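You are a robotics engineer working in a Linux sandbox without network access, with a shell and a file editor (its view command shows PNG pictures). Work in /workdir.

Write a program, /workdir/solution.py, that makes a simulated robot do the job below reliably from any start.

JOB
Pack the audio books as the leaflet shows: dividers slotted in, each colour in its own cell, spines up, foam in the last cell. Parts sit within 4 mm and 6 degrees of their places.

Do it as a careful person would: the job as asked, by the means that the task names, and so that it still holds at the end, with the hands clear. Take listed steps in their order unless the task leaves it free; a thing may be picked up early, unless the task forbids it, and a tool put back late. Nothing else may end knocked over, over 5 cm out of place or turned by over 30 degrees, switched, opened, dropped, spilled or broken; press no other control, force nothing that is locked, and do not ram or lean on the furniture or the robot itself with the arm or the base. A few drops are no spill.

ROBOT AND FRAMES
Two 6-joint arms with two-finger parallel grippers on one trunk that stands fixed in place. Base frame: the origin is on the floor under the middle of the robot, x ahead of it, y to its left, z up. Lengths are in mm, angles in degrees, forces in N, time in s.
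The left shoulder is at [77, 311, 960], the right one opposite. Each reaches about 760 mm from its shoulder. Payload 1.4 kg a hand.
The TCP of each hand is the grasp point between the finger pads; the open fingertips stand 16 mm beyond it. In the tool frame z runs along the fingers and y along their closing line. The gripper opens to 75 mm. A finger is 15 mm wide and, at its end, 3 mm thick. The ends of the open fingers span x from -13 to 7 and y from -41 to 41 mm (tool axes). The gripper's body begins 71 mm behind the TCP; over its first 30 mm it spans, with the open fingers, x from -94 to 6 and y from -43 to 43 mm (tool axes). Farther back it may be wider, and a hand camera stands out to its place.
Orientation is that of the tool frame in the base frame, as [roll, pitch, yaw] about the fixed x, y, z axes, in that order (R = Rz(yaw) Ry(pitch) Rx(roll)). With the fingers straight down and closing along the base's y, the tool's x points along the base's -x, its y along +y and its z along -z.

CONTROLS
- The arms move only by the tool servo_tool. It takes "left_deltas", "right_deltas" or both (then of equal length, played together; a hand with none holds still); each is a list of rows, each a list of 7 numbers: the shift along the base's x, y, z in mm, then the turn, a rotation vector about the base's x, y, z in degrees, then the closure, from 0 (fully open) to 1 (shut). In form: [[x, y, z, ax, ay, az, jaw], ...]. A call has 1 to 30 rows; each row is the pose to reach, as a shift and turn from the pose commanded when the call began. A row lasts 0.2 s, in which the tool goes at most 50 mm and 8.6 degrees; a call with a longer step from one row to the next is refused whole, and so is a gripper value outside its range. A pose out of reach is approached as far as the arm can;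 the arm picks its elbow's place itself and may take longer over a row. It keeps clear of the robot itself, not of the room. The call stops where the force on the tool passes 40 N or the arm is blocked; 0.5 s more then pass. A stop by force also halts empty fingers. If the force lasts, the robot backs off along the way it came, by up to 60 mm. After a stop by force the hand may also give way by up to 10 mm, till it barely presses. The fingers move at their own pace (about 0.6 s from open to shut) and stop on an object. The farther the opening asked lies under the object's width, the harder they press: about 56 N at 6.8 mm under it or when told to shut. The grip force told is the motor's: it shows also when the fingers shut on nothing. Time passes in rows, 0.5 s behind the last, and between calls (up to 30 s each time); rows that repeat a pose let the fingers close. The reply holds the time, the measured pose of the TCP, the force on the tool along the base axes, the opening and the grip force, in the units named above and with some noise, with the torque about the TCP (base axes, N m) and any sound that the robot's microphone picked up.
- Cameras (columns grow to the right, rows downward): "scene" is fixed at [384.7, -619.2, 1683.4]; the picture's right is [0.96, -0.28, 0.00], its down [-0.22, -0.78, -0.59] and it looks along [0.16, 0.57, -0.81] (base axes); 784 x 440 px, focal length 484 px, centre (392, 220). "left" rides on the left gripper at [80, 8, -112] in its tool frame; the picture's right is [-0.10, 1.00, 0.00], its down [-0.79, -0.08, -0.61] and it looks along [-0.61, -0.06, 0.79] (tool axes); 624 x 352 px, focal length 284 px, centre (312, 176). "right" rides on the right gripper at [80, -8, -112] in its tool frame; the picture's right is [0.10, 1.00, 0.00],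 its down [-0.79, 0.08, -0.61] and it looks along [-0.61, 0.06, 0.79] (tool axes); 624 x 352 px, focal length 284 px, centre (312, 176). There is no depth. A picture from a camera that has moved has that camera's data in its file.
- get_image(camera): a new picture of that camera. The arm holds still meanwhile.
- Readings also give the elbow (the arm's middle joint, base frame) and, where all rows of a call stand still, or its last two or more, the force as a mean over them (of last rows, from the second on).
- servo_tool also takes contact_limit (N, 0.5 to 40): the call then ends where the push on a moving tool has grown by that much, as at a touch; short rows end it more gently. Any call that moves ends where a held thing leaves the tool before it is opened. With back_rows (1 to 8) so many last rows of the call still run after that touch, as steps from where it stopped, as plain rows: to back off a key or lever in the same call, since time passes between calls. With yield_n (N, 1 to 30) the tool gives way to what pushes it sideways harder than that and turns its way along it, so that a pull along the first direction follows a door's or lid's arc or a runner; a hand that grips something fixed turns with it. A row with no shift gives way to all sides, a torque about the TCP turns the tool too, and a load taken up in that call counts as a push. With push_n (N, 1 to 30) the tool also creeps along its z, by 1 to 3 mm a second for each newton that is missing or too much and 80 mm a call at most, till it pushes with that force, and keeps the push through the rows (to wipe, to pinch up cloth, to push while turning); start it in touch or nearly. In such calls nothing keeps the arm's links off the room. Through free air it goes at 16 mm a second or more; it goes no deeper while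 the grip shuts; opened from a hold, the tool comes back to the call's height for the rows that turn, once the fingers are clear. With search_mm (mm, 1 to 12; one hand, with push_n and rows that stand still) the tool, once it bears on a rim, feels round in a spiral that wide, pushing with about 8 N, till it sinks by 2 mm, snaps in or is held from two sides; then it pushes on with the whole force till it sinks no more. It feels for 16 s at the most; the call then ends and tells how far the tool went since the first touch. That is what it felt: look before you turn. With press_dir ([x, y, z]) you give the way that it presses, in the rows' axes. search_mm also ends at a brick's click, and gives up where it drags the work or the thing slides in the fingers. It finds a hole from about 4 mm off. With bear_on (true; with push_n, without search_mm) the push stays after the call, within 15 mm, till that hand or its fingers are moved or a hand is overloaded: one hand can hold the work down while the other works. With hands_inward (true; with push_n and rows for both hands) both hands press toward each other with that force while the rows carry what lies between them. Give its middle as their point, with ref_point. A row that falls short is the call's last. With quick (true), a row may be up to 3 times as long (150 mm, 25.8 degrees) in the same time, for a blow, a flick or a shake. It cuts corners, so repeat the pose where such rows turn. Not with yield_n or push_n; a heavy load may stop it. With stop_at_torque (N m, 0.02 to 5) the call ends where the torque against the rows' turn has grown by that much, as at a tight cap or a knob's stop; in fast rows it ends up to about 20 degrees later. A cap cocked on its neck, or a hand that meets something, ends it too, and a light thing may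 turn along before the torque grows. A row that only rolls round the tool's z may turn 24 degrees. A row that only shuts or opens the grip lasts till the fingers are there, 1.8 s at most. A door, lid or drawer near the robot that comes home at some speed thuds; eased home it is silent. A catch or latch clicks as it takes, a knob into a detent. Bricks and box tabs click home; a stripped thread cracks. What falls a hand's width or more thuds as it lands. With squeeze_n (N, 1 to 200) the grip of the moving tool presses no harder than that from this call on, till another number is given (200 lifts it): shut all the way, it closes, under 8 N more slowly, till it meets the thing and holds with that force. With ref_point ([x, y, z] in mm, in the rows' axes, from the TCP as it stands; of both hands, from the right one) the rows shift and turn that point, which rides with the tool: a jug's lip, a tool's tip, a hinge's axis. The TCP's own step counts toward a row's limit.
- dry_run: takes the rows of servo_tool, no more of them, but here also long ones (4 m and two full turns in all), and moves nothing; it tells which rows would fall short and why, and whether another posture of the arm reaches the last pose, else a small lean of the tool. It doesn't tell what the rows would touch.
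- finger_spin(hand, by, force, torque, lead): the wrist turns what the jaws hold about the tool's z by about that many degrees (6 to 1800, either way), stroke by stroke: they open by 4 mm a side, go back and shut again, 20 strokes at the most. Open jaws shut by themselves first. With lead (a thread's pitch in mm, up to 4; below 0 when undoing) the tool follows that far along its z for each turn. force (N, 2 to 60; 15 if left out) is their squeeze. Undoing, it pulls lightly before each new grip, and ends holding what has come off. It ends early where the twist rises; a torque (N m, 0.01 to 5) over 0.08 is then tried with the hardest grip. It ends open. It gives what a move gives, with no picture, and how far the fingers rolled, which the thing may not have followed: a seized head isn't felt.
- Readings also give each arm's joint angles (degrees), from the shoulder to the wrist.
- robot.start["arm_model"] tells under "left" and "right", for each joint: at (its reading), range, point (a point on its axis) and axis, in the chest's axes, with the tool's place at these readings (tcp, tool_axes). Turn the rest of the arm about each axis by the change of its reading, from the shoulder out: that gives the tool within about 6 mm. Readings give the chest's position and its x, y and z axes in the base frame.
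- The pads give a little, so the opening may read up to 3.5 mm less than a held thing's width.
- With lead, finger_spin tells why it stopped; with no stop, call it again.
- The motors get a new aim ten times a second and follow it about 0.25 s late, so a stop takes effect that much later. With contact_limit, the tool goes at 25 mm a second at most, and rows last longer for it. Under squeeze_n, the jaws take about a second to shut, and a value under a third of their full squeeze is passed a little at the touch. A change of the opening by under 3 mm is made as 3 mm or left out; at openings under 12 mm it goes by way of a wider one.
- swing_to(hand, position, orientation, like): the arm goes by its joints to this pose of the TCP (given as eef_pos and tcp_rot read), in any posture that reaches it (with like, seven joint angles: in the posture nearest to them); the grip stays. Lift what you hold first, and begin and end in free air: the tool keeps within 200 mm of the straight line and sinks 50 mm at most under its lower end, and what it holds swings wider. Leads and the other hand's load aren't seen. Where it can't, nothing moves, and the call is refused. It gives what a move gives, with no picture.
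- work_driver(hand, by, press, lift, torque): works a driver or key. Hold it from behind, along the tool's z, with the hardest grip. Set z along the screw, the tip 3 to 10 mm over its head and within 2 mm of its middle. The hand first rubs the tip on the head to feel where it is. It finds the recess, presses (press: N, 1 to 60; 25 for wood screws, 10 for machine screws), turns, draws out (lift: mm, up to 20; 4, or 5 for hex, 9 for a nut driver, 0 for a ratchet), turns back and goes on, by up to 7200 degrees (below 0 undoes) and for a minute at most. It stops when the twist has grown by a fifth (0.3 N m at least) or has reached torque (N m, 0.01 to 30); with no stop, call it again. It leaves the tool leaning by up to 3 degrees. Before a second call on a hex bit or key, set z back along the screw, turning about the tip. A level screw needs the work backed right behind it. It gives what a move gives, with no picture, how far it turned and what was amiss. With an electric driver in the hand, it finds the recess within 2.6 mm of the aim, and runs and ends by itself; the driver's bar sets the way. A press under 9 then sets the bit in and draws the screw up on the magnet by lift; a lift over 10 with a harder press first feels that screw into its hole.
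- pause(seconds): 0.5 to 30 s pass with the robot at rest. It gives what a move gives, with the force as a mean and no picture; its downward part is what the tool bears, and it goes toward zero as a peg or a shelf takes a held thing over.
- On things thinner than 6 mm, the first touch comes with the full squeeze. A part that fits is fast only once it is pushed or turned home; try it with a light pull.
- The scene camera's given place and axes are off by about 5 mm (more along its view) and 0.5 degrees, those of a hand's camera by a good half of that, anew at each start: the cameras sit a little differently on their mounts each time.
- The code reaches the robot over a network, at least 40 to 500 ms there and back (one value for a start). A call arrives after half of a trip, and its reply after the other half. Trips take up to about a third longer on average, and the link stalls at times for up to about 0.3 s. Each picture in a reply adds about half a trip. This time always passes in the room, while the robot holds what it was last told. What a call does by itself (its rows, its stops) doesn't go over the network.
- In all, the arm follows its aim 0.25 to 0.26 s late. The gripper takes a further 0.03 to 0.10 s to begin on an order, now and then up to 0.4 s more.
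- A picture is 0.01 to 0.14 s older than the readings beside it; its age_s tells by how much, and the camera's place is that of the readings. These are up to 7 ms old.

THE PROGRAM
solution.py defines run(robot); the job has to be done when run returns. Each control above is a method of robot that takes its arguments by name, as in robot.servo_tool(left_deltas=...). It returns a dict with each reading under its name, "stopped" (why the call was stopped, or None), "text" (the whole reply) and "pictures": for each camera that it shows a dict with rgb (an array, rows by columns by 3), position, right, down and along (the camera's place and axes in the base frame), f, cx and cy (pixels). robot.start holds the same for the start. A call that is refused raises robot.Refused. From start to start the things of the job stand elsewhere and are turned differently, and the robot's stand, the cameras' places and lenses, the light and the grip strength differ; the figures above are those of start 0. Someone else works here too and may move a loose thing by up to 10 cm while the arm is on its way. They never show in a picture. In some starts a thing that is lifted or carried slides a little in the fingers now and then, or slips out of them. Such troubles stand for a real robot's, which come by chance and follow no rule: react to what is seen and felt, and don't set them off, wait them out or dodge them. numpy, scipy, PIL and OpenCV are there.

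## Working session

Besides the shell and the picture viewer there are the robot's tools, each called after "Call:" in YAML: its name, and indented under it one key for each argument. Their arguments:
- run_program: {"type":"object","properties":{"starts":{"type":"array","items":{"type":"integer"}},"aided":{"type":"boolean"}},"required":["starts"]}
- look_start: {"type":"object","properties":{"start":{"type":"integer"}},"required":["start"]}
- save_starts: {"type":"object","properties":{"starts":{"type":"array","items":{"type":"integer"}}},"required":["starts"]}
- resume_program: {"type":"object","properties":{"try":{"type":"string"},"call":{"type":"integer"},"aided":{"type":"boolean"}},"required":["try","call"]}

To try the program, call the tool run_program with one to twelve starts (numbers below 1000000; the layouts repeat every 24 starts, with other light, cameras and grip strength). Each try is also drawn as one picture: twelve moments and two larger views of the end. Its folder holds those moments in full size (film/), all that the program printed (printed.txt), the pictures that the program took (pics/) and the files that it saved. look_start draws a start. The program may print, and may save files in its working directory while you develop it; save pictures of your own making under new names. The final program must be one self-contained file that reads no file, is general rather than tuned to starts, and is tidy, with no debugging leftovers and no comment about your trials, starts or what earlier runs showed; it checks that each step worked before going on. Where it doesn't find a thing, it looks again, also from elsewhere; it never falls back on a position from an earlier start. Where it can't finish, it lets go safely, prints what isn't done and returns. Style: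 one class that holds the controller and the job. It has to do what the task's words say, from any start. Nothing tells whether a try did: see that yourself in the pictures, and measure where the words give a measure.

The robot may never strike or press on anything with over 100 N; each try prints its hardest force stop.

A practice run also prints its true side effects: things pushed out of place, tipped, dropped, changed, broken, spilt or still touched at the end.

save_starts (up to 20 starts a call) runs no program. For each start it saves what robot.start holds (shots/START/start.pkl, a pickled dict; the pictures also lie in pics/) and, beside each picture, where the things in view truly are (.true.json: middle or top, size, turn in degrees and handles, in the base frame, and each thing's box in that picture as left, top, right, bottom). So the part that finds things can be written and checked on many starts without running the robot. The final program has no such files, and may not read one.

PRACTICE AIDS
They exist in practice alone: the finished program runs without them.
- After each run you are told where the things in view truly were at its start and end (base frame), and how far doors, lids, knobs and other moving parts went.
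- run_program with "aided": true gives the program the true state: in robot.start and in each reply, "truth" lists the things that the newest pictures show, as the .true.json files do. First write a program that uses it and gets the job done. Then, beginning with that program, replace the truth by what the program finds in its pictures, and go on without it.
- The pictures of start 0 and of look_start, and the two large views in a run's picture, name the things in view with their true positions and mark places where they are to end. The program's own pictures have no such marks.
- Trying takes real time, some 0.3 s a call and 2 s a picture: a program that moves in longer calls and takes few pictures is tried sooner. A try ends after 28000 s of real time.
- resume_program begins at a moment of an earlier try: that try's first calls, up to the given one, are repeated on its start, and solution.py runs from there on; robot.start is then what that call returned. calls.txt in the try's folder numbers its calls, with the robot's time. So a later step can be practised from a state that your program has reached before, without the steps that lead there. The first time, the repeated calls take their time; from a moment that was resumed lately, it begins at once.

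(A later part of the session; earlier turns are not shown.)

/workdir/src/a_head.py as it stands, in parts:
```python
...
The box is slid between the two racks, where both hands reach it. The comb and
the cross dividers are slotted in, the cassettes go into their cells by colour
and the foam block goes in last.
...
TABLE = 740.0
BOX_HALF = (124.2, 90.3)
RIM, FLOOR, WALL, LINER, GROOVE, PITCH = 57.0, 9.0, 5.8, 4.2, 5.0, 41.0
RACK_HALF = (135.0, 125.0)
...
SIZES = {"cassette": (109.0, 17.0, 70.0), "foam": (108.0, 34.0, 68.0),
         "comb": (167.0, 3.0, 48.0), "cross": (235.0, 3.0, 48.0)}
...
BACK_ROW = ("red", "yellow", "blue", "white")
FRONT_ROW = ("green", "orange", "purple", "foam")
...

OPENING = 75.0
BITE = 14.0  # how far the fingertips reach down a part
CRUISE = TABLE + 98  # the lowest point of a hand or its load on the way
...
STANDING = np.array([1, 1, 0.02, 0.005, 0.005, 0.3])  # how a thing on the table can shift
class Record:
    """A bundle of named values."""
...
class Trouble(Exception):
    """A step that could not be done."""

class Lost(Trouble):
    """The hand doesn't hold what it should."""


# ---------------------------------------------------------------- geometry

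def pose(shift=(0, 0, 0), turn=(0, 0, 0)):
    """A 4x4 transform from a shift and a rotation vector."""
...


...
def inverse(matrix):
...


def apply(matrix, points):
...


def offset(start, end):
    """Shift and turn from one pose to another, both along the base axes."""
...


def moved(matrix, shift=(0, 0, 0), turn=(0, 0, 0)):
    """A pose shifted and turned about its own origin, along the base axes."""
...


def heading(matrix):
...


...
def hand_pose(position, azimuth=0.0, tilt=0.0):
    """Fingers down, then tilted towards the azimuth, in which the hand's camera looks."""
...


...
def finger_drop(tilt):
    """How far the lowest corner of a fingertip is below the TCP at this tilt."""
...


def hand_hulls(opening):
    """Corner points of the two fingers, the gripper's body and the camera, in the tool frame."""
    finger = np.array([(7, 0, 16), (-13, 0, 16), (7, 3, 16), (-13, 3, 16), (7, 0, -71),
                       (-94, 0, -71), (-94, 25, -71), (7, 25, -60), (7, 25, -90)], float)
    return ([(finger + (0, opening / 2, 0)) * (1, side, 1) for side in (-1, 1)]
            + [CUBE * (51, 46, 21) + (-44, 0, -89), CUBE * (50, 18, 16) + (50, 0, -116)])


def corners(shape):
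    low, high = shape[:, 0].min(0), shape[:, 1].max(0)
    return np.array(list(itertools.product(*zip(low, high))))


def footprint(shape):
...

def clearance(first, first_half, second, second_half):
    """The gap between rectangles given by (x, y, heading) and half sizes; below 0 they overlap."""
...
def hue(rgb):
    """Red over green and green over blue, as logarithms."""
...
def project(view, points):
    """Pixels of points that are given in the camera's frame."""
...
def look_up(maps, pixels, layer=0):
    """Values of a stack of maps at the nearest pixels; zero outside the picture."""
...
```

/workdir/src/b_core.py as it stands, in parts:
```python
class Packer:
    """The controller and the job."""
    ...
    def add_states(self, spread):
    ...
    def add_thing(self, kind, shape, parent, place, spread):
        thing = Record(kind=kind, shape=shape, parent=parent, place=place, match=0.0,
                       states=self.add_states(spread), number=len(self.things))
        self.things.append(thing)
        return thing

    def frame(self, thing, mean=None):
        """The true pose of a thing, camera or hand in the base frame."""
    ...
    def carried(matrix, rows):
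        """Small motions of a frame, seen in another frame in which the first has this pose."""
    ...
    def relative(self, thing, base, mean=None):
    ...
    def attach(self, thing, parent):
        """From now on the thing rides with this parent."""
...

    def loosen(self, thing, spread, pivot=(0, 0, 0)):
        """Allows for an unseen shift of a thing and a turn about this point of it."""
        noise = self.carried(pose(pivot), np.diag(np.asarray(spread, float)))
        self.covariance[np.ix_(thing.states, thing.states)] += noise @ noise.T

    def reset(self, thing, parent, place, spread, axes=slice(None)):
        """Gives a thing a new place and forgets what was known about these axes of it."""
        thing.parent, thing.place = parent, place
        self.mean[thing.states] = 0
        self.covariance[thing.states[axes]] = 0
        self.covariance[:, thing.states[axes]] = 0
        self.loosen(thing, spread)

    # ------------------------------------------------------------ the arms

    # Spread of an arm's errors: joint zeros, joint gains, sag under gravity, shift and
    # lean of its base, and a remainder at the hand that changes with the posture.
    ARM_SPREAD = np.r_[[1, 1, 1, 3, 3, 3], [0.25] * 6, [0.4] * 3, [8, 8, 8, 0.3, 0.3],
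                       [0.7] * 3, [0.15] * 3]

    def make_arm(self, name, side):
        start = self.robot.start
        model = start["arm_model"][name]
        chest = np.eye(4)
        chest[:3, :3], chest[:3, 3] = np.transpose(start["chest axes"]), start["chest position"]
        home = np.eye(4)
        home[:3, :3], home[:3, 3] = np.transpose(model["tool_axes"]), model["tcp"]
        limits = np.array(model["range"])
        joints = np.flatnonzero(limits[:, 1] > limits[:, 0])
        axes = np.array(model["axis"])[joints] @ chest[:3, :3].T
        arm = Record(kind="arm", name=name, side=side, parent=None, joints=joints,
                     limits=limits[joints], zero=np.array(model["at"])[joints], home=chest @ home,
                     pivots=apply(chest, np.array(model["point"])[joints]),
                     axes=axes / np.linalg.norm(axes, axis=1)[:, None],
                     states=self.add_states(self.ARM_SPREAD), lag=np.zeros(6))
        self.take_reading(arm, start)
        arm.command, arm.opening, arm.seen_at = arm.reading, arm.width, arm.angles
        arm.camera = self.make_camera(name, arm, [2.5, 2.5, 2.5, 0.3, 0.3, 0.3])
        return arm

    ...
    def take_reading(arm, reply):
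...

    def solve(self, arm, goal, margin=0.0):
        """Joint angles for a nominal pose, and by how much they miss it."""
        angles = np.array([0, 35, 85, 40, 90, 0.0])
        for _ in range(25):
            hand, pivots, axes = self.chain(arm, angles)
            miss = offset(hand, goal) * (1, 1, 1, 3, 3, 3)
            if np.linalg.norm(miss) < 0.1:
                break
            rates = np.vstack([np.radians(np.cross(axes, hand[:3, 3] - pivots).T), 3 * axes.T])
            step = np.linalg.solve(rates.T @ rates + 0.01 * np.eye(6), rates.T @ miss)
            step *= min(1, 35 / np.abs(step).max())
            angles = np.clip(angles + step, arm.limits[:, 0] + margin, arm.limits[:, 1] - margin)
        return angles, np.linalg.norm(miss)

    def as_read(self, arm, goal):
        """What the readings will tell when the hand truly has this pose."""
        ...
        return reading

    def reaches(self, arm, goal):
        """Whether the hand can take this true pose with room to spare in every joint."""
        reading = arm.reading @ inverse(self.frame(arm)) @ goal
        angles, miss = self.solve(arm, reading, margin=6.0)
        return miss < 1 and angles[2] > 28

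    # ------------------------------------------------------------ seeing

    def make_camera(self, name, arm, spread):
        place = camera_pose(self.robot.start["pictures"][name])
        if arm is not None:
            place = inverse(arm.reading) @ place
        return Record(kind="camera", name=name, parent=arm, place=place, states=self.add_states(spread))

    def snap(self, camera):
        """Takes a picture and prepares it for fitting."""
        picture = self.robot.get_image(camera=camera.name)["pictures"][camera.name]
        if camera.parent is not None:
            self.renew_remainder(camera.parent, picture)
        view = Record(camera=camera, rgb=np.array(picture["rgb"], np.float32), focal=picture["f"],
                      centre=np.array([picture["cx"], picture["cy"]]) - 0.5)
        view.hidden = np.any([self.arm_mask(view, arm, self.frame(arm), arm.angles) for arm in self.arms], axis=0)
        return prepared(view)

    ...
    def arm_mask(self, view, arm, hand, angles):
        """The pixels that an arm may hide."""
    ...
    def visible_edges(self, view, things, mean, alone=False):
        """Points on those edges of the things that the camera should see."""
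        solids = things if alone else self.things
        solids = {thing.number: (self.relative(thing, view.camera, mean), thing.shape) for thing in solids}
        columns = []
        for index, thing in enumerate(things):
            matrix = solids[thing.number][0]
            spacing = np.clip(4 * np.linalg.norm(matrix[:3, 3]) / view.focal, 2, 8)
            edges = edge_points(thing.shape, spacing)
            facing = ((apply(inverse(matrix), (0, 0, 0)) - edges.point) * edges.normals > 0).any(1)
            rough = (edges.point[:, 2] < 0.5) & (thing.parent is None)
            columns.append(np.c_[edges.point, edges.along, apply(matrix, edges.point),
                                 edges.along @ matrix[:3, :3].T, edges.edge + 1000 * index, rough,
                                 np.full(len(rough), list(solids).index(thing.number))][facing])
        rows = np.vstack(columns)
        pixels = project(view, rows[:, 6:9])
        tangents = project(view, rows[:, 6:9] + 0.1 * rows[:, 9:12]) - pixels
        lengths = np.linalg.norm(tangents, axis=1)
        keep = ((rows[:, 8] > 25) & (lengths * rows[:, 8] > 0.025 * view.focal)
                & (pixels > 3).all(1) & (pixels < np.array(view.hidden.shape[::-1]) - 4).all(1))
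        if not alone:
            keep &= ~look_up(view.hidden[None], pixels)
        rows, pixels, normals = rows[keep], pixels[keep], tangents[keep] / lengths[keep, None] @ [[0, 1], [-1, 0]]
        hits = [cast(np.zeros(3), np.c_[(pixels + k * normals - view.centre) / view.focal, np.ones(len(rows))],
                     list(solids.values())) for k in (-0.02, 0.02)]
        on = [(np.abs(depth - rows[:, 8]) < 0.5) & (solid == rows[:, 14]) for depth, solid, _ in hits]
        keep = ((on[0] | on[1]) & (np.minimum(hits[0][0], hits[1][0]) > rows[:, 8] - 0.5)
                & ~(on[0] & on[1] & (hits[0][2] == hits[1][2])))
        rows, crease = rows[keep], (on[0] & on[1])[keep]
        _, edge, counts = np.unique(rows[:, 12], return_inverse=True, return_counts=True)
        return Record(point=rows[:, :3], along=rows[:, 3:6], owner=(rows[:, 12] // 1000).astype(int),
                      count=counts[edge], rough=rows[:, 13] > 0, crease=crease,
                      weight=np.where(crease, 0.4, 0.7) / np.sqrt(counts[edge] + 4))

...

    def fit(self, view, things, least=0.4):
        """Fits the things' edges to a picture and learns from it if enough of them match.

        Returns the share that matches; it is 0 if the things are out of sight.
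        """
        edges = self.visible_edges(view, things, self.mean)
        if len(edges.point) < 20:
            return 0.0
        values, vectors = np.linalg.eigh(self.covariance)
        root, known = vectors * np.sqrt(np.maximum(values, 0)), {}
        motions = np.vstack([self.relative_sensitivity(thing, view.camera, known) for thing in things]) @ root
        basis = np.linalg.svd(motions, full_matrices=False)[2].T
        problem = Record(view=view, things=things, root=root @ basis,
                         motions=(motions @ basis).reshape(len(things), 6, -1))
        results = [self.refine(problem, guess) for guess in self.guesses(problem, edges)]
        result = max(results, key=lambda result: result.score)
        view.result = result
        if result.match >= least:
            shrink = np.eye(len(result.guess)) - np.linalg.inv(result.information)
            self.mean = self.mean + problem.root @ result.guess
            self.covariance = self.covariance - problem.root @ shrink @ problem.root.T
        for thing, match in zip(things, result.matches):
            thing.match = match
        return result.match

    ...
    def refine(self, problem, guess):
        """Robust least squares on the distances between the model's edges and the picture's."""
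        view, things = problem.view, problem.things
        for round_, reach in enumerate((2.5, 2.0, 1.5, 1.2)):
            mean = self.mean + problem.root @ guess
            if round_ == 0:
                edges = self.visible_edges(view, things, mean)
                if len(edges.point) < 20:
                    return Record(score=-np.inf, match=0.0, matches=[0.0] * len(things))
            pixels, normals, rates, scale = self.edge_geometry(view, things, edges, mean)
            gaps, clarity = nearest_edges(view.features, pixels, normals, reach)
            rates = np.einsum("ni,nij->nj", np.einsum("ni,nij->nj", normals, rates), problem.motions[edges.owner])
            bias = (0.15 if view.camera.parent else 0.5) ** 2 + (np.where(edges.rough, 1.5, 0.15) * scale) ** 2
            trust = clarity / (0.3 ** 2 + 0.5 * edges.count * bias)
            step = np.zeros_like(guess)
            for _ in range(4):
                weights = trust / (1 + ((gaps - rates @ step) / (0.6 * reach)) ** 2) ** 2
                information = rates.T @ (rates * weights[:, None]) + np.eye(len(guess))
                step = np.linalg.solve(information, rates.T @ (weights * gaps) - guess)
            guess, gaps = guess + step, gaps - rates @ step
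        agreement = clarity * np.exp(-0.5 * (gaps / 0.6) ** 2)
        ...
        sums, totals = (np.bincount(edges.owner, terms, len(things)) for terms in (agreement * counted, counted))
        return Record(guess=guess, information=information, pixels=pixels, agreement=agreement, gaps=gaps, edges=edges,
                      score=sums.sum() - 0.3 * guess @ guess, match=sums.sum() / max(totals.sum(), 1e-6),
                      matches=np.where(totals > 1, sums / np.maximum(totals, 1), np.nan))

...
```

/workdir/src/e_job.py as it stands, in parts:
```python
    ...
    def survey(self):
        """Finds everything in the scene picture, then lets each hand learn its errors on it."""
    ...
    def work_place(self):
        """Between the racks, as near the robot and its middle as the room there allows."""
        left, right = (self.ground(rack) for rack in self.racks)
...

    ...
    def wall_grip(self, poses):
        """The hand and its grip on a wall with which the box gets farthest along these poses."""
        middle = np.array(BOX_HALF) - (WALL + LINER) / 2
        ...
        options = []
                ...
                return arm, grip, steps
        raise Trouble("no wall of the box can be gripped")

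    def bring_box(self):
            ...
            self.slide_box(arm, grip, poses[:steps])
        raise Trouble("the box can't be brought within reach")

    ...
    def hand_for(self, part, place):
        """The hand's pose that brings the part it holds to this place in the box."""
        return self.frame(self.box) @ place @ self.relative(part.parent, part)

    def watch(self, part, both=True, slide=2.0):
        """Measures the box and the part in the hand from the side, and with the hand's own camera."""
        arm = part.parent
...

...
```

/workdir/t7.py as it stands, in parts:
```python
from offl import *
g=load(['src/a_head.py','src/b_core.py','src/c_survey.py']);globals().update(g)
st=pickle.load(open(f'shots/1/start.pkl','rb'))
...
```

```bash
cd /workdir; cp -r src src_v1; python3 - <<'E'
def sub(f,a,b):
    s=open(f).read();assert s.count(a)==1,(f,a,s.count(a));open(f,'w').write(s.replace(a,b))
f='src/a_head.py'
sub(f,'''

class Lost(Trouble):
    """The hand doesn't hold what it should."""
''','')
sub(f,'''OPENING = 75.0
''','''DIVIDERS = ("comb", "cross")

# Where along a part the fingers take it, and the hand's tilt. More tilt reaches farther.
SPOTS = {"comb": ((-62, 8), (-62, 15), (-62, 25), (-62, 32)),
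         "cross": ((-68, 8), (-68, 15), (-72, 22), (-78, 30), (-80, 38))}
SPOTS["cassette"] = SPOTS["foam"] = ((0, 5), (-5, 12), (-12, 18), (-20, 24), (-28, 29), (-34, 33),
                                     (-38, 38), (-40, 42))

OPENING = 75.0
MATCH = 0.38  # the share of a thing's edges that a picture has to show
''')
sub(f,'''def hand_hulls(opening):''','''def face_grip(kind, along, tilt, lean=0.0):
    """The hand's pose in a part's frame, and its opening, for a grip over the top edge.

    A hand that leans to one side turns the part as it closes.
    """
    _, thickness, height = SIZES[kind]
    half, cos, sin = thickness / 2, np.cos(np.radians(lean)), abs(np.sin(np.radians(lean)))
    tips = half * (cos - sin) - BITE
    far, near = half * (cos + sin), (tips * sin - half) / cos
    middle = (along, np.sign(lean) * (far + near) / 2, tips + finger_drop(tilt))
    return (pose((0, 0, height - half), (lean, 0, 0)) @ hand_pose(middle, 0, tilt),
            min(far - near + 22, OPENING))


def hand_hulls(opening):''')
sub(f,'''def corners(shape):''','''def hand_points(opening):
    """Points all over the hand, in the tool frame."""
    return np.vstack([np.linspace(hull[a], hull[b], 9) for hull in hand_hulls(opening)
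                      for a, b in itertools.combinations(range(len(hull)), 2)])


def corners(shape):''')
f='src/b_core.py'
sub(f,'''place=place, match=0.0,
                       states=self.add_states(spread), number=len(self.things))''','''place=place, match=0.0, lost=False,
                       states=self.add_states(spread))''')
sub(f,'''    def loosen(self, thing''','''    def reframe(self, thing, change):
        """Describes a symmetrical thing in another of its frames."""
        error, rates = self.mean[thing.states], self.carried(inverse(change), np.eye(6))
        thing.place = thing.place @ pose(error[:3], error[3:]) @ change
        self.mean[thing.states] = 0
        self.covariance[thing.states] = rates @ self.covariance[thing.states]
        self.covariance[:, thing.states] = self.covariance[:, thing.states] @ rates.T

    def loosen(self, thing''')
sub(f,'''        self.covariance[np.ix_(thing.states, thing.states)] += noise @ noise.T''','''        self.covariance[np.ix_(thing.states[-6:], thing.states[-6:])] += noise @ noise.T''')
sub(f,'''        thing.parent, thing.place = parent, place
        self.mean[thing.states] = 0
        self.covariance[thing.states[axes]] = 0''','''        thing.parent, thing.place, thing.lost = parent, place, False
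        self.mean[thing.states] = 0
        self.covariance[thing.states[axes]] = 0''')
sub(f,'''    # ------------------------------------------------------------ the arms
''','''    def lose(self, thing):
        """Notes that a thing isn't where it was thought to be."""
        self.reset(thing, None, self.frame(thing), np.zeros(6))
        thing.lost = True

    def known(self):
        return [thing for thing in self.things if not thing.lost and not (thing.parent and thing.parent.lost)]

    def standing(self):
        return [thing for thing in self.known() if thing.parent not in self.arms]

    def family(self, parent):
        return [parent] + [part for part in self.parts if part.parent is parent]

    def load(self, arm):
        return next((thing for thing in self.things if thing.parent is arm), None)

    def ground(self, thing):
        """A thing's x, y and heading."""
        matrix = self.frame(thing)
        return np.array([*matrix[:2, 3], heading(matrix)])

    # ------------------------------------------------------------ the arms
''')
sub(f,'''[0.7] * 3, [0.15] * 3]''','''[0.9] * 3, [0.18] * 3]''')
sub(f,'''side=side, parent=None, joints=joints,''','''side=side, parent=None, lost=False, joints=joints,''')
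sub(f,'''def solve(self, arm, goal, margin=0.0):''','''def solve(self, arm, goal):''')
sub(f,'''arm.limits[:, 0] + margin, arm.limits[:, 1] - margin)''','''*arm.limits.T)''')
s=open(f).read();a=s.index('    def reaches(');b=s.index('    # ------------------------------------------------------------ seeing')
open(f,'w').write(s[:a]+'''    def slack(self, arm, goal):
        """The degrees that the tightest joint has to spare at this true pose; below 0 it is out of reach."""
        angles, miss = self.solve(arm, arm.reading @ inverse(self.frame(arm)) @ goal)
        return min(np.abs(arm.limits - angles[:, None]).min(), max(angles[2] - 16, 0) / 2) - miss

    def reaches(self, arm, goal):
        return self.slack(arm, goal) > 6

'''+s[b:])
sub(f,'''        solids = things if alone else self.things
        solids = {thing.number: (self.relative(thing, view.camera, mean), thing.shape) for thing in solids}
''','''        solids = {thing: (self.relative(thing, view.camera, mean), thing.shape)
                  for thing in things + ([] if alone else self.known())}
''')
sub(f,'solids[thing.number][0]','solids[thing][0]')
sub(f,'''edges.edge + 1000 * index, rough,
                                 np.full(len(rough), list(solids).index(thing.number))][facing])''','''edges.edge + 1000 * index, rough][facing])''')
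sub(f,'(solid == rows[:, 14])','(solid == rows[:, 12] // 1000)')
sub(f,'''things, least=0.4):''','''things, least=MATCH):''')
sub(f,'''        edges = self.visible_edges(view, things, self.mean)
        if len(edges.point) < 20:
            return 0.0
''','''        for thing in things:
            thing.match = np.nan
        edges = self.visible_edges(view, things, self.mean)
        if len(edges.point) < 20:
            return np.nan
''')
sub(f,"it is 0 if the things are out of sight.","it is not a number if the things are out of sight.")
sub(f,'''        view.result = result
''','')
sub(f,'''pixels=pixels, agreement=agreement, gaps=gaps, edges=edges,
                      score''','''
                      score''')
sub(f,'''information=information, 
''','''information=information,
''')
sub(f,'''view.hidden = np.any([self.arm_mask(view, arm, self.frame(arm), arm.angles) for arm in self.arms], axis=0)''','''view.hidden = np.any([self.arm_mask(view, arm, self.frame(arm), arm.angles)
                              for arm in self.arms], axis=0)''')
E
cat > src/d_move.py <<'E'
    # ------------------------------------------------------------ moving

    def drive(self, arm, aims, pace=40.0, **options):
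        """Runs through commanded poses in straight lines. Returns False if one was out of reach."""
        rows, last = [], arm.command
        for aim in aims:
            step = offset(last, aim).reshape(2, 3)
            count = int(np.max(np.linalg.norm(step, axis=1) / (pace, min(7.5, pace / 2)))) + 1
            rows += [moved(last, *step * k / count) for k in range(1, count + 1)]
            last = aim
        rows.append(last)
        for first in range(0, len(rows), 30):
            batch = rows[first:first + 30]
            reply = self.robot.servo_tool(**self.deltas(arm, batch), **options)
            for each in self.arms:
                self.take_reading(each, reply)
            short = "as far as" in reply["text"]
            arm.command = arm.reading if short or reply["stopped"] else batch[-1]
            load = self.load(arm)
            if load and ("left the tool" in reply["text"] or arm.width < 0.4 * arm.held):
                self.lose(load)
                raise Trouble(f"the {load.name} slipped out of the fingers")
            if reply["stopped"]:
                raise Trouble(f"the {arm.name} hand ran into something")
            if short:
                return False
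        return True

    @staticmethod
    def deltas(arm, poses):
        closure = np.clip(1 - arm.opening / OPENING, 0, 1)
        rows = [[*offset(arm.command, each), closure] for each in poses]
        return {arm.name + "_deltas": np.round(rows, 3).tolist()}

    def shift(self, arm, step, pace=5.0):
        return self.drive(arm, [moved(arm.command, step)], pace)

    def set_jaws(self, arm, opening, **options):
        arm.opening = opening
        self.drive(arm, [arm.command], **options)

    def travel(self, arm, goal, opening=OPENING):
        """Goes to a true pose: up to a safe height, across, and down. An empty hand takes this opening."""
        if not self.load(arm):
            arm.opening = opening
        start, end = arm.command, self.as_read(arm, goal)
        aims = [end]
        if np.abs(offset(start, end) * (1, 1, 0, 2, 2, 2)).max() > 22:
            rise = self.headroom(arm, self.frame(arm)), self.headroom(arm, goal)
            aims = [moved(aim, (0, 0, up)) for aim, up in zip((start, end), rise) if up > 5] + aims
        return self.drive(arm, aims)

    def headroom(self, arm, hand):
        """How far this pose has to be raised for the hand and its load to pass over everything."""
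        points = hand_hulls(arm.opening)
        points += [apply(self.relative(part, arm), corners(part.shape)) for part in self.family(arm)[1:]]
        return CRUISE - apply(hand, np.vstack(points))[:, 2].min()

    def rise(self, arm):
        """Goes straight up to the safe height."""
        height = self.headroom(arm, self.frame(arm))
        if height > 0:
            self.shift(arm, (0, 0, height + 5), pace=12)

    def settle(self, arm, goal, tolerance=np.inf, point=(0, 0, 0)):
        """Comes down to a pose till a point of the hand is over its place.

        The joints stick and slip. Coming from the same side each time makes their lag repeat.
        """
        target, lags = self.as_read(arm, goal), []
        aside = np.cross((0, 0, 1), target[:3, 3] - arm.pivots[0])
        aside *= 7 / np.linalg.norm(aside)
        for _ in range(8):
            aim = moved(target, *-arm.lag.reshape(2, 3))
            swing = moved(aim, aside + (0, 0, 24)) @ pose(turn=(1.2, 1.2, 1.2))
            if not self.drive(arm, [swing, moved(aim, (0, 0, 14)), aim], pace=8):
                self.creep(arm, goal, min(tolerance, 4), point)
                return
            lags.append(offset(aim, arm.reading))
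            arm.lag = np.mean(lags[-3:], axis=0)
            miss = apply(arm.reading, point) - apply(target, point)
            if np.linalg.norm(miss[:2]) < tolerance and abs(miss[2]) < 2.5 + tolerance:
                return

    def creep(self, arm, goal, tolerance=0.0, point=(0, 0, 0), tries=4, pace=5.0):
        """Goes to a pose and takes up the lag step by step. Returns what is left at a point of the hand."""
        target = self.as_read(arm, goal)
        for _ in range(tries):
            step = offset(arm.reading, target)
            self.drive(arm, [moved(arm.command, step[:3], step[3:])], pace)
            miss = apply(arm.reading, point) - apply(target, point)
            if np.all(np.abs(miss) < tolerance):
                break
        return miss

    def wiggle(self, arm, point, shift, turn, sink):
        """Circles and turns about a point of the hand, wider and wider, while sinking."""
        centre, aims = apply(arm.command, point), []
        for k in range(1, 25):
            size, angle = min(k / 16, (24 - k) / 4, 1), k * np.pi / 3
            step = (size * shift * np.cos(angle), size * shift * np.sin(angle), -sink * min(k / 8, 1))
            swivel = (0, 0, size * turn * np.sin(k * np.pi / 2))
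            aims.append(pose(centre + step, swivel) @ pose(-centre) @ arm.command)
        self.drive(arm, aims)

    def can_run(self, arm, goals):
        """Asks the robot whether the hand can pass through these true poses."""
        correction = arm.reading @ inverse(self.frame(arm))
        reply = self.robot.dry_run(**self.deltas(arm, [correction @ goal for goal in goals]))
        return "short" not in reply["text"]

    def room_for(self, hand, opening, ignored):
        """The least distance from a hand at this pose to the table and to all things but one."""
        points = apply(hand, hand_points(opening))
        room = points[:, 2].min() - TABLE
        points = points[points[:, 2] < CRUISE + 30]
        for thing in self.standing():
            if thing is not ignored and len(points):
                local = apply(inverse(self.frame(thing)), points)[:, None]
                gaps = np.maximum(thing.shape[:, 0] - local, local - thing.shape[:, 1])
                room = min(room, gaps.max(2).min())
        return room

    def other(self, arm):
        return self.arms[arm is self.arms[0]]

    def nearest_arm(self, point):
        return min(self.arms, key=lambda arm: (bool(self.load(arm)), np.linalg.norm(arm.pivots[0, :2] - point[:2])))

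    def within_reach(self, arm, hand):
        """This pose in the air, drawn as much nearer as the arm needs."""
        for _ in range(20):
            if self.reaches(arm, hand):
                break
            inward = (arm.pivots[0] - hand[:3, 3]) * (1, 1, 0)
            sink = 4 * (self.headroom(arm, hand) < -30)
            hand = moved(hand, 10 * inward / np.linalg.norm(inward) - (0, 0, sink))
        return hand

    def look_from(self, arm, hand):
        self.travel(arm, self.within_reach(arm, hand))
        return self.snap(arm.camera)

    def look_at(self, arm, point, turn=0.0, distance=300.0):
        """A picture of a place, with the hand turned aside from the arm's direction."""
        x, y = point[:2] - arm.pivots[0, :2]
        tilt = np.clip((np.hypot(x, y) - 430) / 8, 0, 35) + abs(turn) / 5
        hand = hand_pose((*point[:2], TABLE + 25), np.degrees(np.arctan2(y, x)) + turn, tilt)
        hand = hand @ pose((0.42 * distance - 80, 0, 112 - 0.91 * distance))
        return self.look_from(arm, moved(hand, (0, 0, max(self.headroom(arm, hand) + 20, 0))))

    def stand_by(self, arm):
        """Takes a hand to the side of the box, from where its camera watches the other one work."""
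        x, y, _ = self.ground(self.box)
        post = self.within_reach(arm, hand_pose((x - 10, y + arm.side * 235, TABLE + 250), -arm.side * 85, 32))
        if np.abs(offset(self.frame(arm), post)).max() > 25:
            self.travel(arm, post)

    def park(self, arm):
        self.travel(arm, hand_pose((270, arm.side * 440, 1000)))

    def back_off(self):
        """Takes both hands straight up, out of whatever they are in."""
        for arm in self.arms:
            if self.load(arm) is self.box is not None:
                self.lose(self.box)
            if arm.opening == 0 and not self.load(arm):
                self.set_jaws(arm, min(max(arm.width, arm.held) + 16, OPENING))
            self.rise(arm)

    def persist(self, step, *arguments, tries=4):
        """Runs a step, and after trouble backs off and runs it again."""
        for attempt in range(1, tries + 1):
            try:
                if attempt > 1:
                    self.back_off()
                return step(*arguments)
            except Trouble as trouble:
                if attempt == tries:
                    raise
                print("Trying again:", trouble)

E
cat > src/e_box.py <<'E'
    # ------------------------------------------------------------ bringing the box within reach

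    def work_place(self):
        """Between the racks, as near the robot and its middle as the room there allows."""
        left, right = (self.ground(rack) for rack in self.racks)
        spare = RACK_HALF[1] + BOX_HALF[1] + 18
        return np.array([max((left[0] + right[0]) / 2 - 45, 410), np.clip(0, right[1] + spare, left[1] - spare), 0])

    def box_route(self, goal):
        """Poses that take the box to the goal, clear of other things and no farther out than it stands."""
        start, count = self.ground(self.box), 4000
        shares = np.sort(self.random.uniform(size=(count, 2, 1)), axis=1)
        detours = self.random.normal(size=(count, 2, 3)) * (35, 30, 15) * np.linspace(0, 1.3, count)[:, None, None]
        nodes = [np.tile(start, (count, 1)), *(start + shares * (goal - start) + detours).swapaxes(0, 1),
                 np.tile(goal, (count, 1))]
        ways = np.concatenate([np.linspace(a, b, 8, axis=1) for a, b in zip(nodes, nodes[1:])], axis=1)
        gaps = np.min([clearance(ways, BOX_HALF, self.ground(thing), footprint(thing.shape))
                       for thing in self.standing() if thing.parent is None and thing is not self.box], axis=0)
        turn = np.radians(ways[..., 2])
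        extent = np.abs(np.cos(turn)) * BOX_HALF[0] + np.abs(np.sin(turn)) * BOX_HALF[1]
        far, near = ways[..., 0] + extent, ways[..., 0] - extent
        beyond = np.maximum(far - np.maximum(far[:, :1], far[:, -1:] + 40),
                            np.minimum(near[:, :1], near[:, -1:]) - near)
        lengths = np.linalg.norm(np.diff(ways, axis=1) * (1, 1, 2), axis=2)
        tolls = 1 + np.maximum(30 - gaps, 0) ** 2 / 50 + np.maximum(beyond, 0) ** 2 / 10
        best = np.sum(tolls[:, 1:] * lengths, axis=1).argmin()
        run = np.r_[0, np.cumsum(lengths[best])]
        marks = np.linspace(0, run[-1], int(run[-1] / 35) + 2)
        route = np.transpose([np.interp(marks, run, column) for column in ways[best].T])
        return [pose((x, y, TABLE), (0, 0, yaw)) for x, y, yaw in route]

    def wall_grip(self, poses):
        """The hand and its grip on a wall with which the box gets farthest along these poses."""
        middle = np.array(BOX_HALF) - (WALL + LINER) / 2
        spots = [(x, side * middle[1], 0) for x in (-75, -25, 25, 75) for side in (-1, 1)]
        spots += [(side * middle[0], y, 90) for y in (-58, -20, 20, 58) for side in (-1, 1)]
        options = []
        for arm, (x, y, way), back in itertools.product(self.arms, spots, (0, 180)):
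            for tilt in (10, 20, 30, 38, 45):
                grip = hand_pose((x, y, RIM - 24 + finger_drop(tilt)), way + back, tilt)
                if self.load(arm) or not self.reaches(arm, moved(poses[0] @ grip, (0, 0, 55))):
                    continue
                steps = len(list(itertools.takewhile(
                    lambda place: self.reaches(arm, moved(place @ grip, (0, 0, 25))), poses)))
                options.append((steps - tilt / 60 - np.hypot(x, y) / 100, steps, arm, grip))
        for _, steps, arm, grip in sorted(options, key=lambda option: -option[0])[:40]:
            hands = [place @ grip for place in poses[:steps]]
            if (steps > 1 and min(self.room_for(hand, 44, self.box) for hand in hands[::2] + hands[-1:]) > 5
                    and self.can_run(arm, [moved(hands[0], (0, 0, 55)), *hands, moved(hands[-1], (0, 0, 55))])):
                return arm, grip, steps
        raise Trouble("no wall of the box can be gripped")

    def bring_box(self):
        """Slides the box to the work place, with as many grips as that takes."""
        goal = self.work_place()
        for _ in range(6):
            if self.box.lost:
                self.find_box_again()
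            if abs(self.ground(self.box)[2]) > 90 and self.label_side is None:
                self.reframe(self.box, pose(turn=(0, 0, 180)))
            if np.all(np.abs(self.ground(self.box) - goal) < (9, 9, 3)):
                return
            poses = self.box_route(goal)
            arm, grip, steps = self.wall_grip(poses)
            self.park(self.other(arm))
            self.slide_box(arm, grip, poses[:steps])
        raise Trouble("the box can't be brought within reach")

    def slide_box(self, arm, grip, poses):
        self.travel(arm, moved(poses[0] @ grip, (0, 0, 55)), 44)
        self.check_box(self.snap(arm.camera))
        self.settle(arm, moved(self.frame(self.box) @ grip, (0, 0, 38)))
        left = self.creep(arm, self.frame(self.box) @ grip, (6, 6, 4), tries=3)
        if left[2] > 12 or not abs(self.close(arm) - WALL - LINER) < 4:
            self.lose(self.box)
            raise Trouble("the fingers missed the box's wall")
        self.attach(self.box, arm)
        grip, middle = inverse(self.box.place), self.box.place[:3, 3]
        for place in poses[1:]:
            self.creep(arm, place @ grip, 4, middle, tries=5 if place is poses[-1] else 1, pace=10)
        x, y, yaw = self.ground(self.box)
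        self.reset(self.box, None, pose((x, y, TABLE), (0, 0, yaw)), STANDING * 7)
        self.shift(arm, offset(arm.command, arm.reading)[:3] * (0.6, 0.6, 0), pace=40)
        self.set_jaws(arm, 44)
        self.shift(arm, (0, 0, 60), pace=15)
        self.check_box(self.look_from(arm, hand_pose((x - 90, y + arm.side * 40, TABLE + 215), -arm.side * 10, 12)))

    def read_label(self):
        """Notes on which end of the box its grey label is: -1 for the one that faces the robot."""
        self.bring_box()
        arm = self.arms[0]
        self.stand_by(self.other(arm))
        x, y, yaw = self.ground(self.box)
        view = self.look_from(arm, hand_pose((x - 120, y + 20, TABLE + 170), yaw, 8))
        self.check_box(view)
        warmth = []
        for ys in (np.linspace(-35, 35, 15), np.r_[-80:-58:3, 58:80:3]):
            points = [(-BOX_HALF[0], y, z) for y in ys for z in range(26, 40, 3)]
            pixels = project(view, apply(self.relative(self.box, arm.camera), points))
            warmth.append(np.median(look_up(hue(view.rgb).sum(2)[None], pixels)))
        self.label_side = -1 if warmth[0] < warmth[1] - 0.2 else 1

E
rm src/e_job.py
cat > src/f_take.py <<'E'
    # ------------------------------------------------------------ taking parts

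    def close(self, arm, squeeze=200):
        """Shuts the fingers and returns the width of what is between them."""
        self.set_jaws(arm, 0, squeeze_n=squeeze)
        arm.held = arm.width
        return arm.width

    def packing_slack(self, arm, part, grip):
        """The arm's slack on the way into the part's place with this grip."""
        high = SIZES[part.kind][2] + 45
        places = self.entry(part, arm, high), self.entry(part, arm, RIM - FLOOR, level=True), self.goal(part, arm)
        return min(self.slack(arm, self.frame(self.box) @ place @ grip) for place in places)

    def choose_grip(self, part):
        """The plainest grip on the part where it is. One that also serves for packing it is preferred."""
        place, options, best = self.frame(part), [], None
        for arm, (along, tilt) in itertools.product(self.arms, SPOTS[part.kind]):
            slack = self.packing_slack(arm, part, face_grip(part.kind, along, tilt)[0])
            for turn, lean in itertools.product((0, 180), (0, -12, 12, -22, 22, -30, 30, -38, 38)):
                serves = slack > -2 and (part.kind != "foam" or abs(lean) < 20)
                cost = tilt + 2 * abs(lean) + (8 * max(7 - slack, 0) if serves else 150)
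                options.append(Record(arm=arm, along=along, tilt=tilt, lean=lean, serves=serves, cost=cost,
                                      turn=pose(turn=(0, 0, turn))))
        for option in sorted(options, key=lambda option: option.cost):
            if best and option.cost >= best.cost:
                break
            option.grip, option.opening = face_grip(part.kind, option.along, option.tilt, option.lean)
            hand = place @ option.turn @ option.grip
            slack = self.slack(option.arm, hand) if hand[2, 2] < -0.4 else -1
            if slack > 0:
                slack = min(slack, self.slack(option.arm, moved(hand, (0, 0, 90))) + 2)
            if slack > 0:
                room = self.room_for(hand, option.opening, part)
                option.cost += 8 * max(7 - slack, 0) + 10 * max(2.5 - room, 0)
                if room > 0 and (not best or option.cost < best.cost):
                    best = option
        return best

    def take(self, part):
        """Picks a part up. It is held fit for packing, or else it is set down within easier reach."""
        choice = self.choose_grip(part)
        if choice is None:
            self.lose(part)
            raise Trouble(f"the {part.name} can't be gripped where it is")
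        arm = choice.arm
        self.reframe(part, choice.turn)
        self.stand_by(self.other(arm))
        self.come_over(arm, part, choice.grip, choice.opening)
        self.grip_faces(arm, part, choice)
        self.rise(arm)
        if not choice.serves:
            self.set_down(part)

    def come_over(self, arm, part, grip, opening):
        """Measures a part from close by and lowers the open fingers around it."""
        self.travel(arm, moved(self.frame(part) @ grip, (0, 0, 55)), opening)
        in_rack = part.parent in self.racks
        self.loosen(part, (0.5, 0.3, 0.1, 0.3, 0.1, 0.2) if in_rack else (3, 3, 0.3, 0.5, 0.3, 2))
        self.measure(self.snap(arm.camera), self.family(part.parent) if in_rack else self.standing())
        if part.match < 0.3:
            self.lose(part)
            raise Trouble(f"the {part.name} isn't where it was")
        hand = self.frame(part) @ grip
        self.settle(arm, moved(hand, (0, 0, BITE + 10)), 2.0)
        if self.creep(arm, hand, (3, 3, 2), tries=3)[2] > 8:
            self.lose(part)
            raise Trouble(f"the fingers don't get down to the {part.name}")

    def grip_faces(self, arm, part, choice):
        thickness = SIZES[part.kind][1]
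        if not 0.3 * thickness < self.close(arm, 12 if part.kind == "foam" else 200) < thickness + 3:
            self.lose(part)
            raise Trouble(f"the fingers missed the {part.name}")
        self.attach(part, arm)
        hand = inverse(part.place)
        tilt = np.degrees(np.arctan2(hand[0, 2], np.hypot(hand[1, 2], hand[2, 2])))
        spread = np.array([0.7, 0.25, 0.7, 0.3, 0.5, 0.2]) + abs(choice.lean) / 38 * np.array([3, 0.5, 6, 3, 3, 1])
        self.reset(part, arm, inverse(hand_pose(hand[:3, 3] * (1, 0, 1), 0, tilt)), spread, axes=[1, 3, 5])

    def set_down(self, part):
        """Stands the part in a hand on the bare table beside the box or behind it."""
        arm, grip = part.parent, self.relative(part.parent, part)
        if part.kind in DIVIDERS:
            return
        x, y, _ = self.ground(self.box)
        spots = np.array([(x + ahead, y + aside, 0) for ahead in range(-60, 230, 10) for aside in range(-170, 171, 10)])
        left, right = (self.ground(rack)[1] for rack in self.racks)
        gaps = np.min([clearance(spots, footprint(part.shape), self.ground(thing), footprint(thing.shape))
                       for thing in self.standing() if thing.parent is None], axis=0)
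        costs = np.linalg.norm(spots[:, :2] - arm.pivots[0, :2], axis=1) - 6 * np.minimum(gaps, 32)
        free = (gaps > 20) & (right + RACK_HALF[1] < spots[:, 1]) & (spots[:, 1] < left - RACK_HALF[1])
        places = (pose((*spot[:2], TABLE)) for spot in spots[free][np.argsort(costs[free])])
        place = next((place for place in places if self.reaches(arm, moved(place @ grip, (0, 0, 40)))), None)
        if place is None:
            raise Trouble(f"there is no room to set the {part.name} down")
        self.travel(arm, moved(place @ grip, (0, 0, CRUISE - TABLE)))
        self.watch(part)
        grip, bottom = self.relative(arm, part), self.relative(part, arm)[:3, 3]
        self.settle(arm, moved(place @ grip, (0, 0, 15)), 4)
        self.creep(arm, moved(place @ grip, (0, 0, -1)), (8, 8, 1.5), bottom, tries=2, pace=3)
        x, y, yaw = self.ground(part)
        self.reset(part, None, pose((x, y, TABLE), (0, 0, yaw)), STANDING * 4)
        self.set_jaws(arm, SIZES[part.kind][1] + 22)
        self.rise(arm)

E
python3 - <<'E'
f='/workdir/src/f_take.py';s=open(f).read()
s=s.replace("arm, grip = part.parent, self.relative(part.parent, part)","arm, grip = part.parent, self.relative(part.parent, part)");open(f,'w').write(s)
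E
cat > src/g_put.py <<'E'
    # ------------------------------------------------------------ putting parts in

    def goal(self, part, arm=None):
        """A part's place in the box. The comb's x axis points away from the hand that packs it."""
        turn = -90 * (arm or self.arms[0]).side if part.kind == "comb" else 0
        return pose((*part.spot, FLOOR), (0, 0, turn))

    def entry(self, part, arm, height, level=False):
        """A pose on the way in, with the near lower corner this high over the box's floor.

        The part comes slanting, so that this corner enters first. Then the corner is drawn
        against the near side and the part is levelled, which brings the far corner in.
        """
        half = SIZES[part.kind][0] / 2
        lift, inward, back = (17, 1.2, -1.5) if part.kind in DIVIDERS else (12, 4.5, -3.0)
        corner = (back if level else inward) - half, -5 * part.side, height
        slant = 0 if level else np.degrees(lift / 2 / half)
        return self.goal(part, arm) @ pose(corner, (0, -slant, 0)) @ pose((half, 0, 0))

    def hand_for(self, part, place):
        """The hand's pose that brings the part it holds to this place in the box."""
        return self.frame(self.box) @ place @ self.relative(part.parent, part)

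    def depths(self, part):
        """How far the near and the far end of a part's lower edge are below the box's rim."""
        half = SIZES[part.kind][0] / 2
        return RIM - apply(self.relative(part, self.box), [(-half, 0, 0), (half, 0, 0)])[:, 2]

    def watch(self, part, both=True, slide=2.0):
        """Measures the box and the part in the hand from the side, and with the hand's own camera."""
        arm = part.parent
        play, pivot = np.array([1, 0.02, 1, 0.03, 0.8, 0.03]), self.relative(arm, part)[:3, 3]
        self.loosen(part, slide * play, pivot)
        self.loosen(self.box, STANDING * 0.5)
        for camera in (self.other(arm).camera, arm.camera)[:1 + both]:
            view = self.snap(camera)
            self.check_box(view)
            if self.fit(view, [part]) < MATCH:
                self.fit_loosely(view, [part], [(part, 6 * play, pivot)])

    def put_in(self, part):
        arm, divider = part.parent, part.kind in DIVIDERS
        rim, tall = RIM - FLOOR, SIZES["cassette"][2]
        beside = not divider and not part.side  # it has to pass the tops of cassettes

        def hand(height, level=False):
            return self.hand_for(part, self.entry(part, arm, height, level))

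        def corner():
            return apply(self.relative(part, arm), (-SIZES[part.kind][0] / 2, 0, 0))

        self.stand_by(self.other(arm))
        over = 14 + (rim if divider else tall)
        self.travel(arm, hand(over + 10))
        self.settle(arm, hand(over))
        self.watch(part)
        self.settle(arm, hand((tall if beside else rim) + 3.5), 0.5 if divider else 1.0 if beside else 2.0, corner())
        self.shift(arm, (0, 0, self.depths(part)[0] - (7.5 if divider else 10)), pace=3 if divider else 4)
        if self.depths(part)[0] < 3:
            self.wiggle(arm, corner(), 5, 0, 2)
        self.watch(part, both=divider, slide=0.7)
        if self.depths(part)[0] < 2.5:
            raise Trouble(f"the {part.name} caught on the rim")
        for _ in range(3):
            self.creep(arm, hand(rim - 9, level=True), tries=1, pace=2 if divider else 3)
            self.watch(part, both=False)
            if self.depths(part).min() > 3:
                break
            self.wiggle(arm, corner(), 1.5, 1.8, 1)
        else:
            raise Trouble(f"the far end of the {part.name} doesn't go in")
        if divider:
            self.slide_down(part, corner())
        else:
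            self.lower(part, FLOOR + tall if beside else RIM)

    def slide_down(self, part, corner):
        """Pushes a divider down its grooves, and works it over the comb if it catches there."""
        arm = part.parent
        for _ in range(4):
            hand = self.hand_for(part, self.goal(part, arm) @ pose((0, 0, 1)))
            if self.creep(arm, hand, tries=1)[2] < 3:
                return
            self.wiggle(arm, corner, 4, 1, 0)
            if self.depths(part)[0] > RIM - FLOOR - 3:
                return

    def lower(self, part, level):
        """Lowers a part into its cell as far as the fingertips stay above this level."""
        arm = part.parent
        hand = self.hand_for(part, self.goal(part, arm))
        tips = apply(inverse(self.frame(self.box)) @ hand, hand_hulls(0)[0])[:, 2].min()
        self.creep(arm, moved(hand, (0, 0, max(level + 3 - tips, 2))), (3, 0.8, 2) if part.side else (4, 4, 2),
                   self.relative(part, arm)[:3, 3])

    def let_go(self, part):
        arm = part.parent
        self.reset(part, self.box, self.goal(part, arm), np.zeros(6))
        self.set_jaws(arm, SIZES[part.kind][1] + 13)
        self.shift(arm, (0, 0, 60), pace=12)
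        self.inspect(part, arm)

    def inspect(self, part, arm):
        """Measures how a part sits in the box, from above and from the side."""
        self.reset(part, self.box, self.goal(part, arm), (1.0, 1.0, 4, 1.5, 2, 0.4))
        self.loosen(self.box, STANDING * 0.5)
        matches = []
        for camera in (self.other(arm).camera, arm.camera):
            self.check_box(self.snap(camera))
            matches.append(part.match)
        part.match = np.fmax(*matches)

    def sits(self, part):
        """Whether a part is in its place, whichever of its ends points where."""
        if part.lost or part.parent in self.arms:
            return False
        place = inverse(self.goal(part)) @ self.relative(part, self.box)
        middle = np.array([0, 0, SIZES[part.kind][2] / 2])
        aligned = np.abs(np.diag(place)[:3]).min() > np.cos(np.radians(5))
        return aligned and place[2, 2] > 0 and np.all(np.abs(apply(place, middle) - middle) < (3.5, 2.5, 3.5))

    def press(self, part, arm):
        """Pushes on the top of a part with the shut fingers."""
        for along, tilt in SPOTS[part.kind]:
            top = hand_pose((along / 2, 0, SIZES[part.kind][2] + finger_drop(tilt)), 0, tilt)
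            hand = self.frame(self.box) @ self.goal(part, arm) @ top
            if self.reaches(arm, moved(hand, (0, 0, 45))):
                break
        self.travel(arm, moved(hand, (0, 0, 45)), 4)
        self.settle(arm, moved(hand, (0, 0, 28)), 2.0)
        self.creep(arm, moved(hand, (0, 0, -4)), tries=2, pace=3)
        self.shift(arm, (0, 0, 60), pace=12)
        self.inspect(part, arm)

E
cat > src/h_job.py <<'E'
    # ------------------------------------------------------------ the job

    def packing_order(self):
        """The parts in the leaflet's order, each with its spot in the box.

        The first cassette of a pair is set against one side of its cell to leave room for the second.
        """
        crosses = sorted((part for part in self.parts if part.kind == "cross"),
                         key=lambda part: -self.ground(part)[1])
        order = [part for part in self.parts if part.kind == "comb"] + crosses
        for part, y in zip(order, (0, PITCH, 0, -PITCH)):
            part.spot = np.array([0, y])
        way = -self.label_side
        for row, x in ((BACK_ROW, 58), (FRONT_ROW, -58)):
            for colour, y in zip(row, PITCH * np.array([1.5, 0.5, -0.5, -1.5])):
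                pair = [part for part in self.parts if part.colour == colour]
                for part, aside in zip(pair, (-10, 8.5) if len(pair) == 2 else (0,)):
                    part.spot, part.side = way * np.array([x, y + aside]), -way * (aside < 0)
                order += pair
        return order

    def pack(self, part):
        """Takes a part from wherever it is to its place, and checks that it sits there."""
        if self.box.lost:
            self.bring_box()
        if part.lost:
            self.search(part)
        if self.sits(part):
            self.attach(part, self.box)
            return
        for _ in range(2):
            if part.parent not in self.arms:
                self.take(part)
        if part.parent not in self.arms:
            raise Trouble(f"no grip on the {part.name} serves for packing it")
        arm = part.parent
        self.put_in(part)
        self.let_go(part)
        if part.match > 0.3 and not self.sits(part):
            self.press(part, arm)
        if not (part.match > 0.3 and self.sits(part)):
            self.lose(part)
            raise Trouble(f"the {part.name} doesn't sit in its place")

    def run(self):
        try:
            self.survey()
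            self.persist(self.read_label, tries=6)
            for part in self.packing_order():
                self.persist(self.pack, part, tries=10)
            print("The box is packed.")
        except Trouble as trouble:
            print("Not done:", trouble)
        for arm in self.arms:
            self.park(arm)


def run(robot):
    Packer(robot).run()
E
cat build.sh
```

```text
#!/bin/bash
cd /workdir; cat src/[a-y]_*.py > packer.py
if [ "$1" = final ]; then cp packer.py solution.py; else cat packer.py src/z_dev.py > solution.py; fi
python3 -c "import ast;ast.parse(open('solution.py').read())"; wc -l solution.py
```

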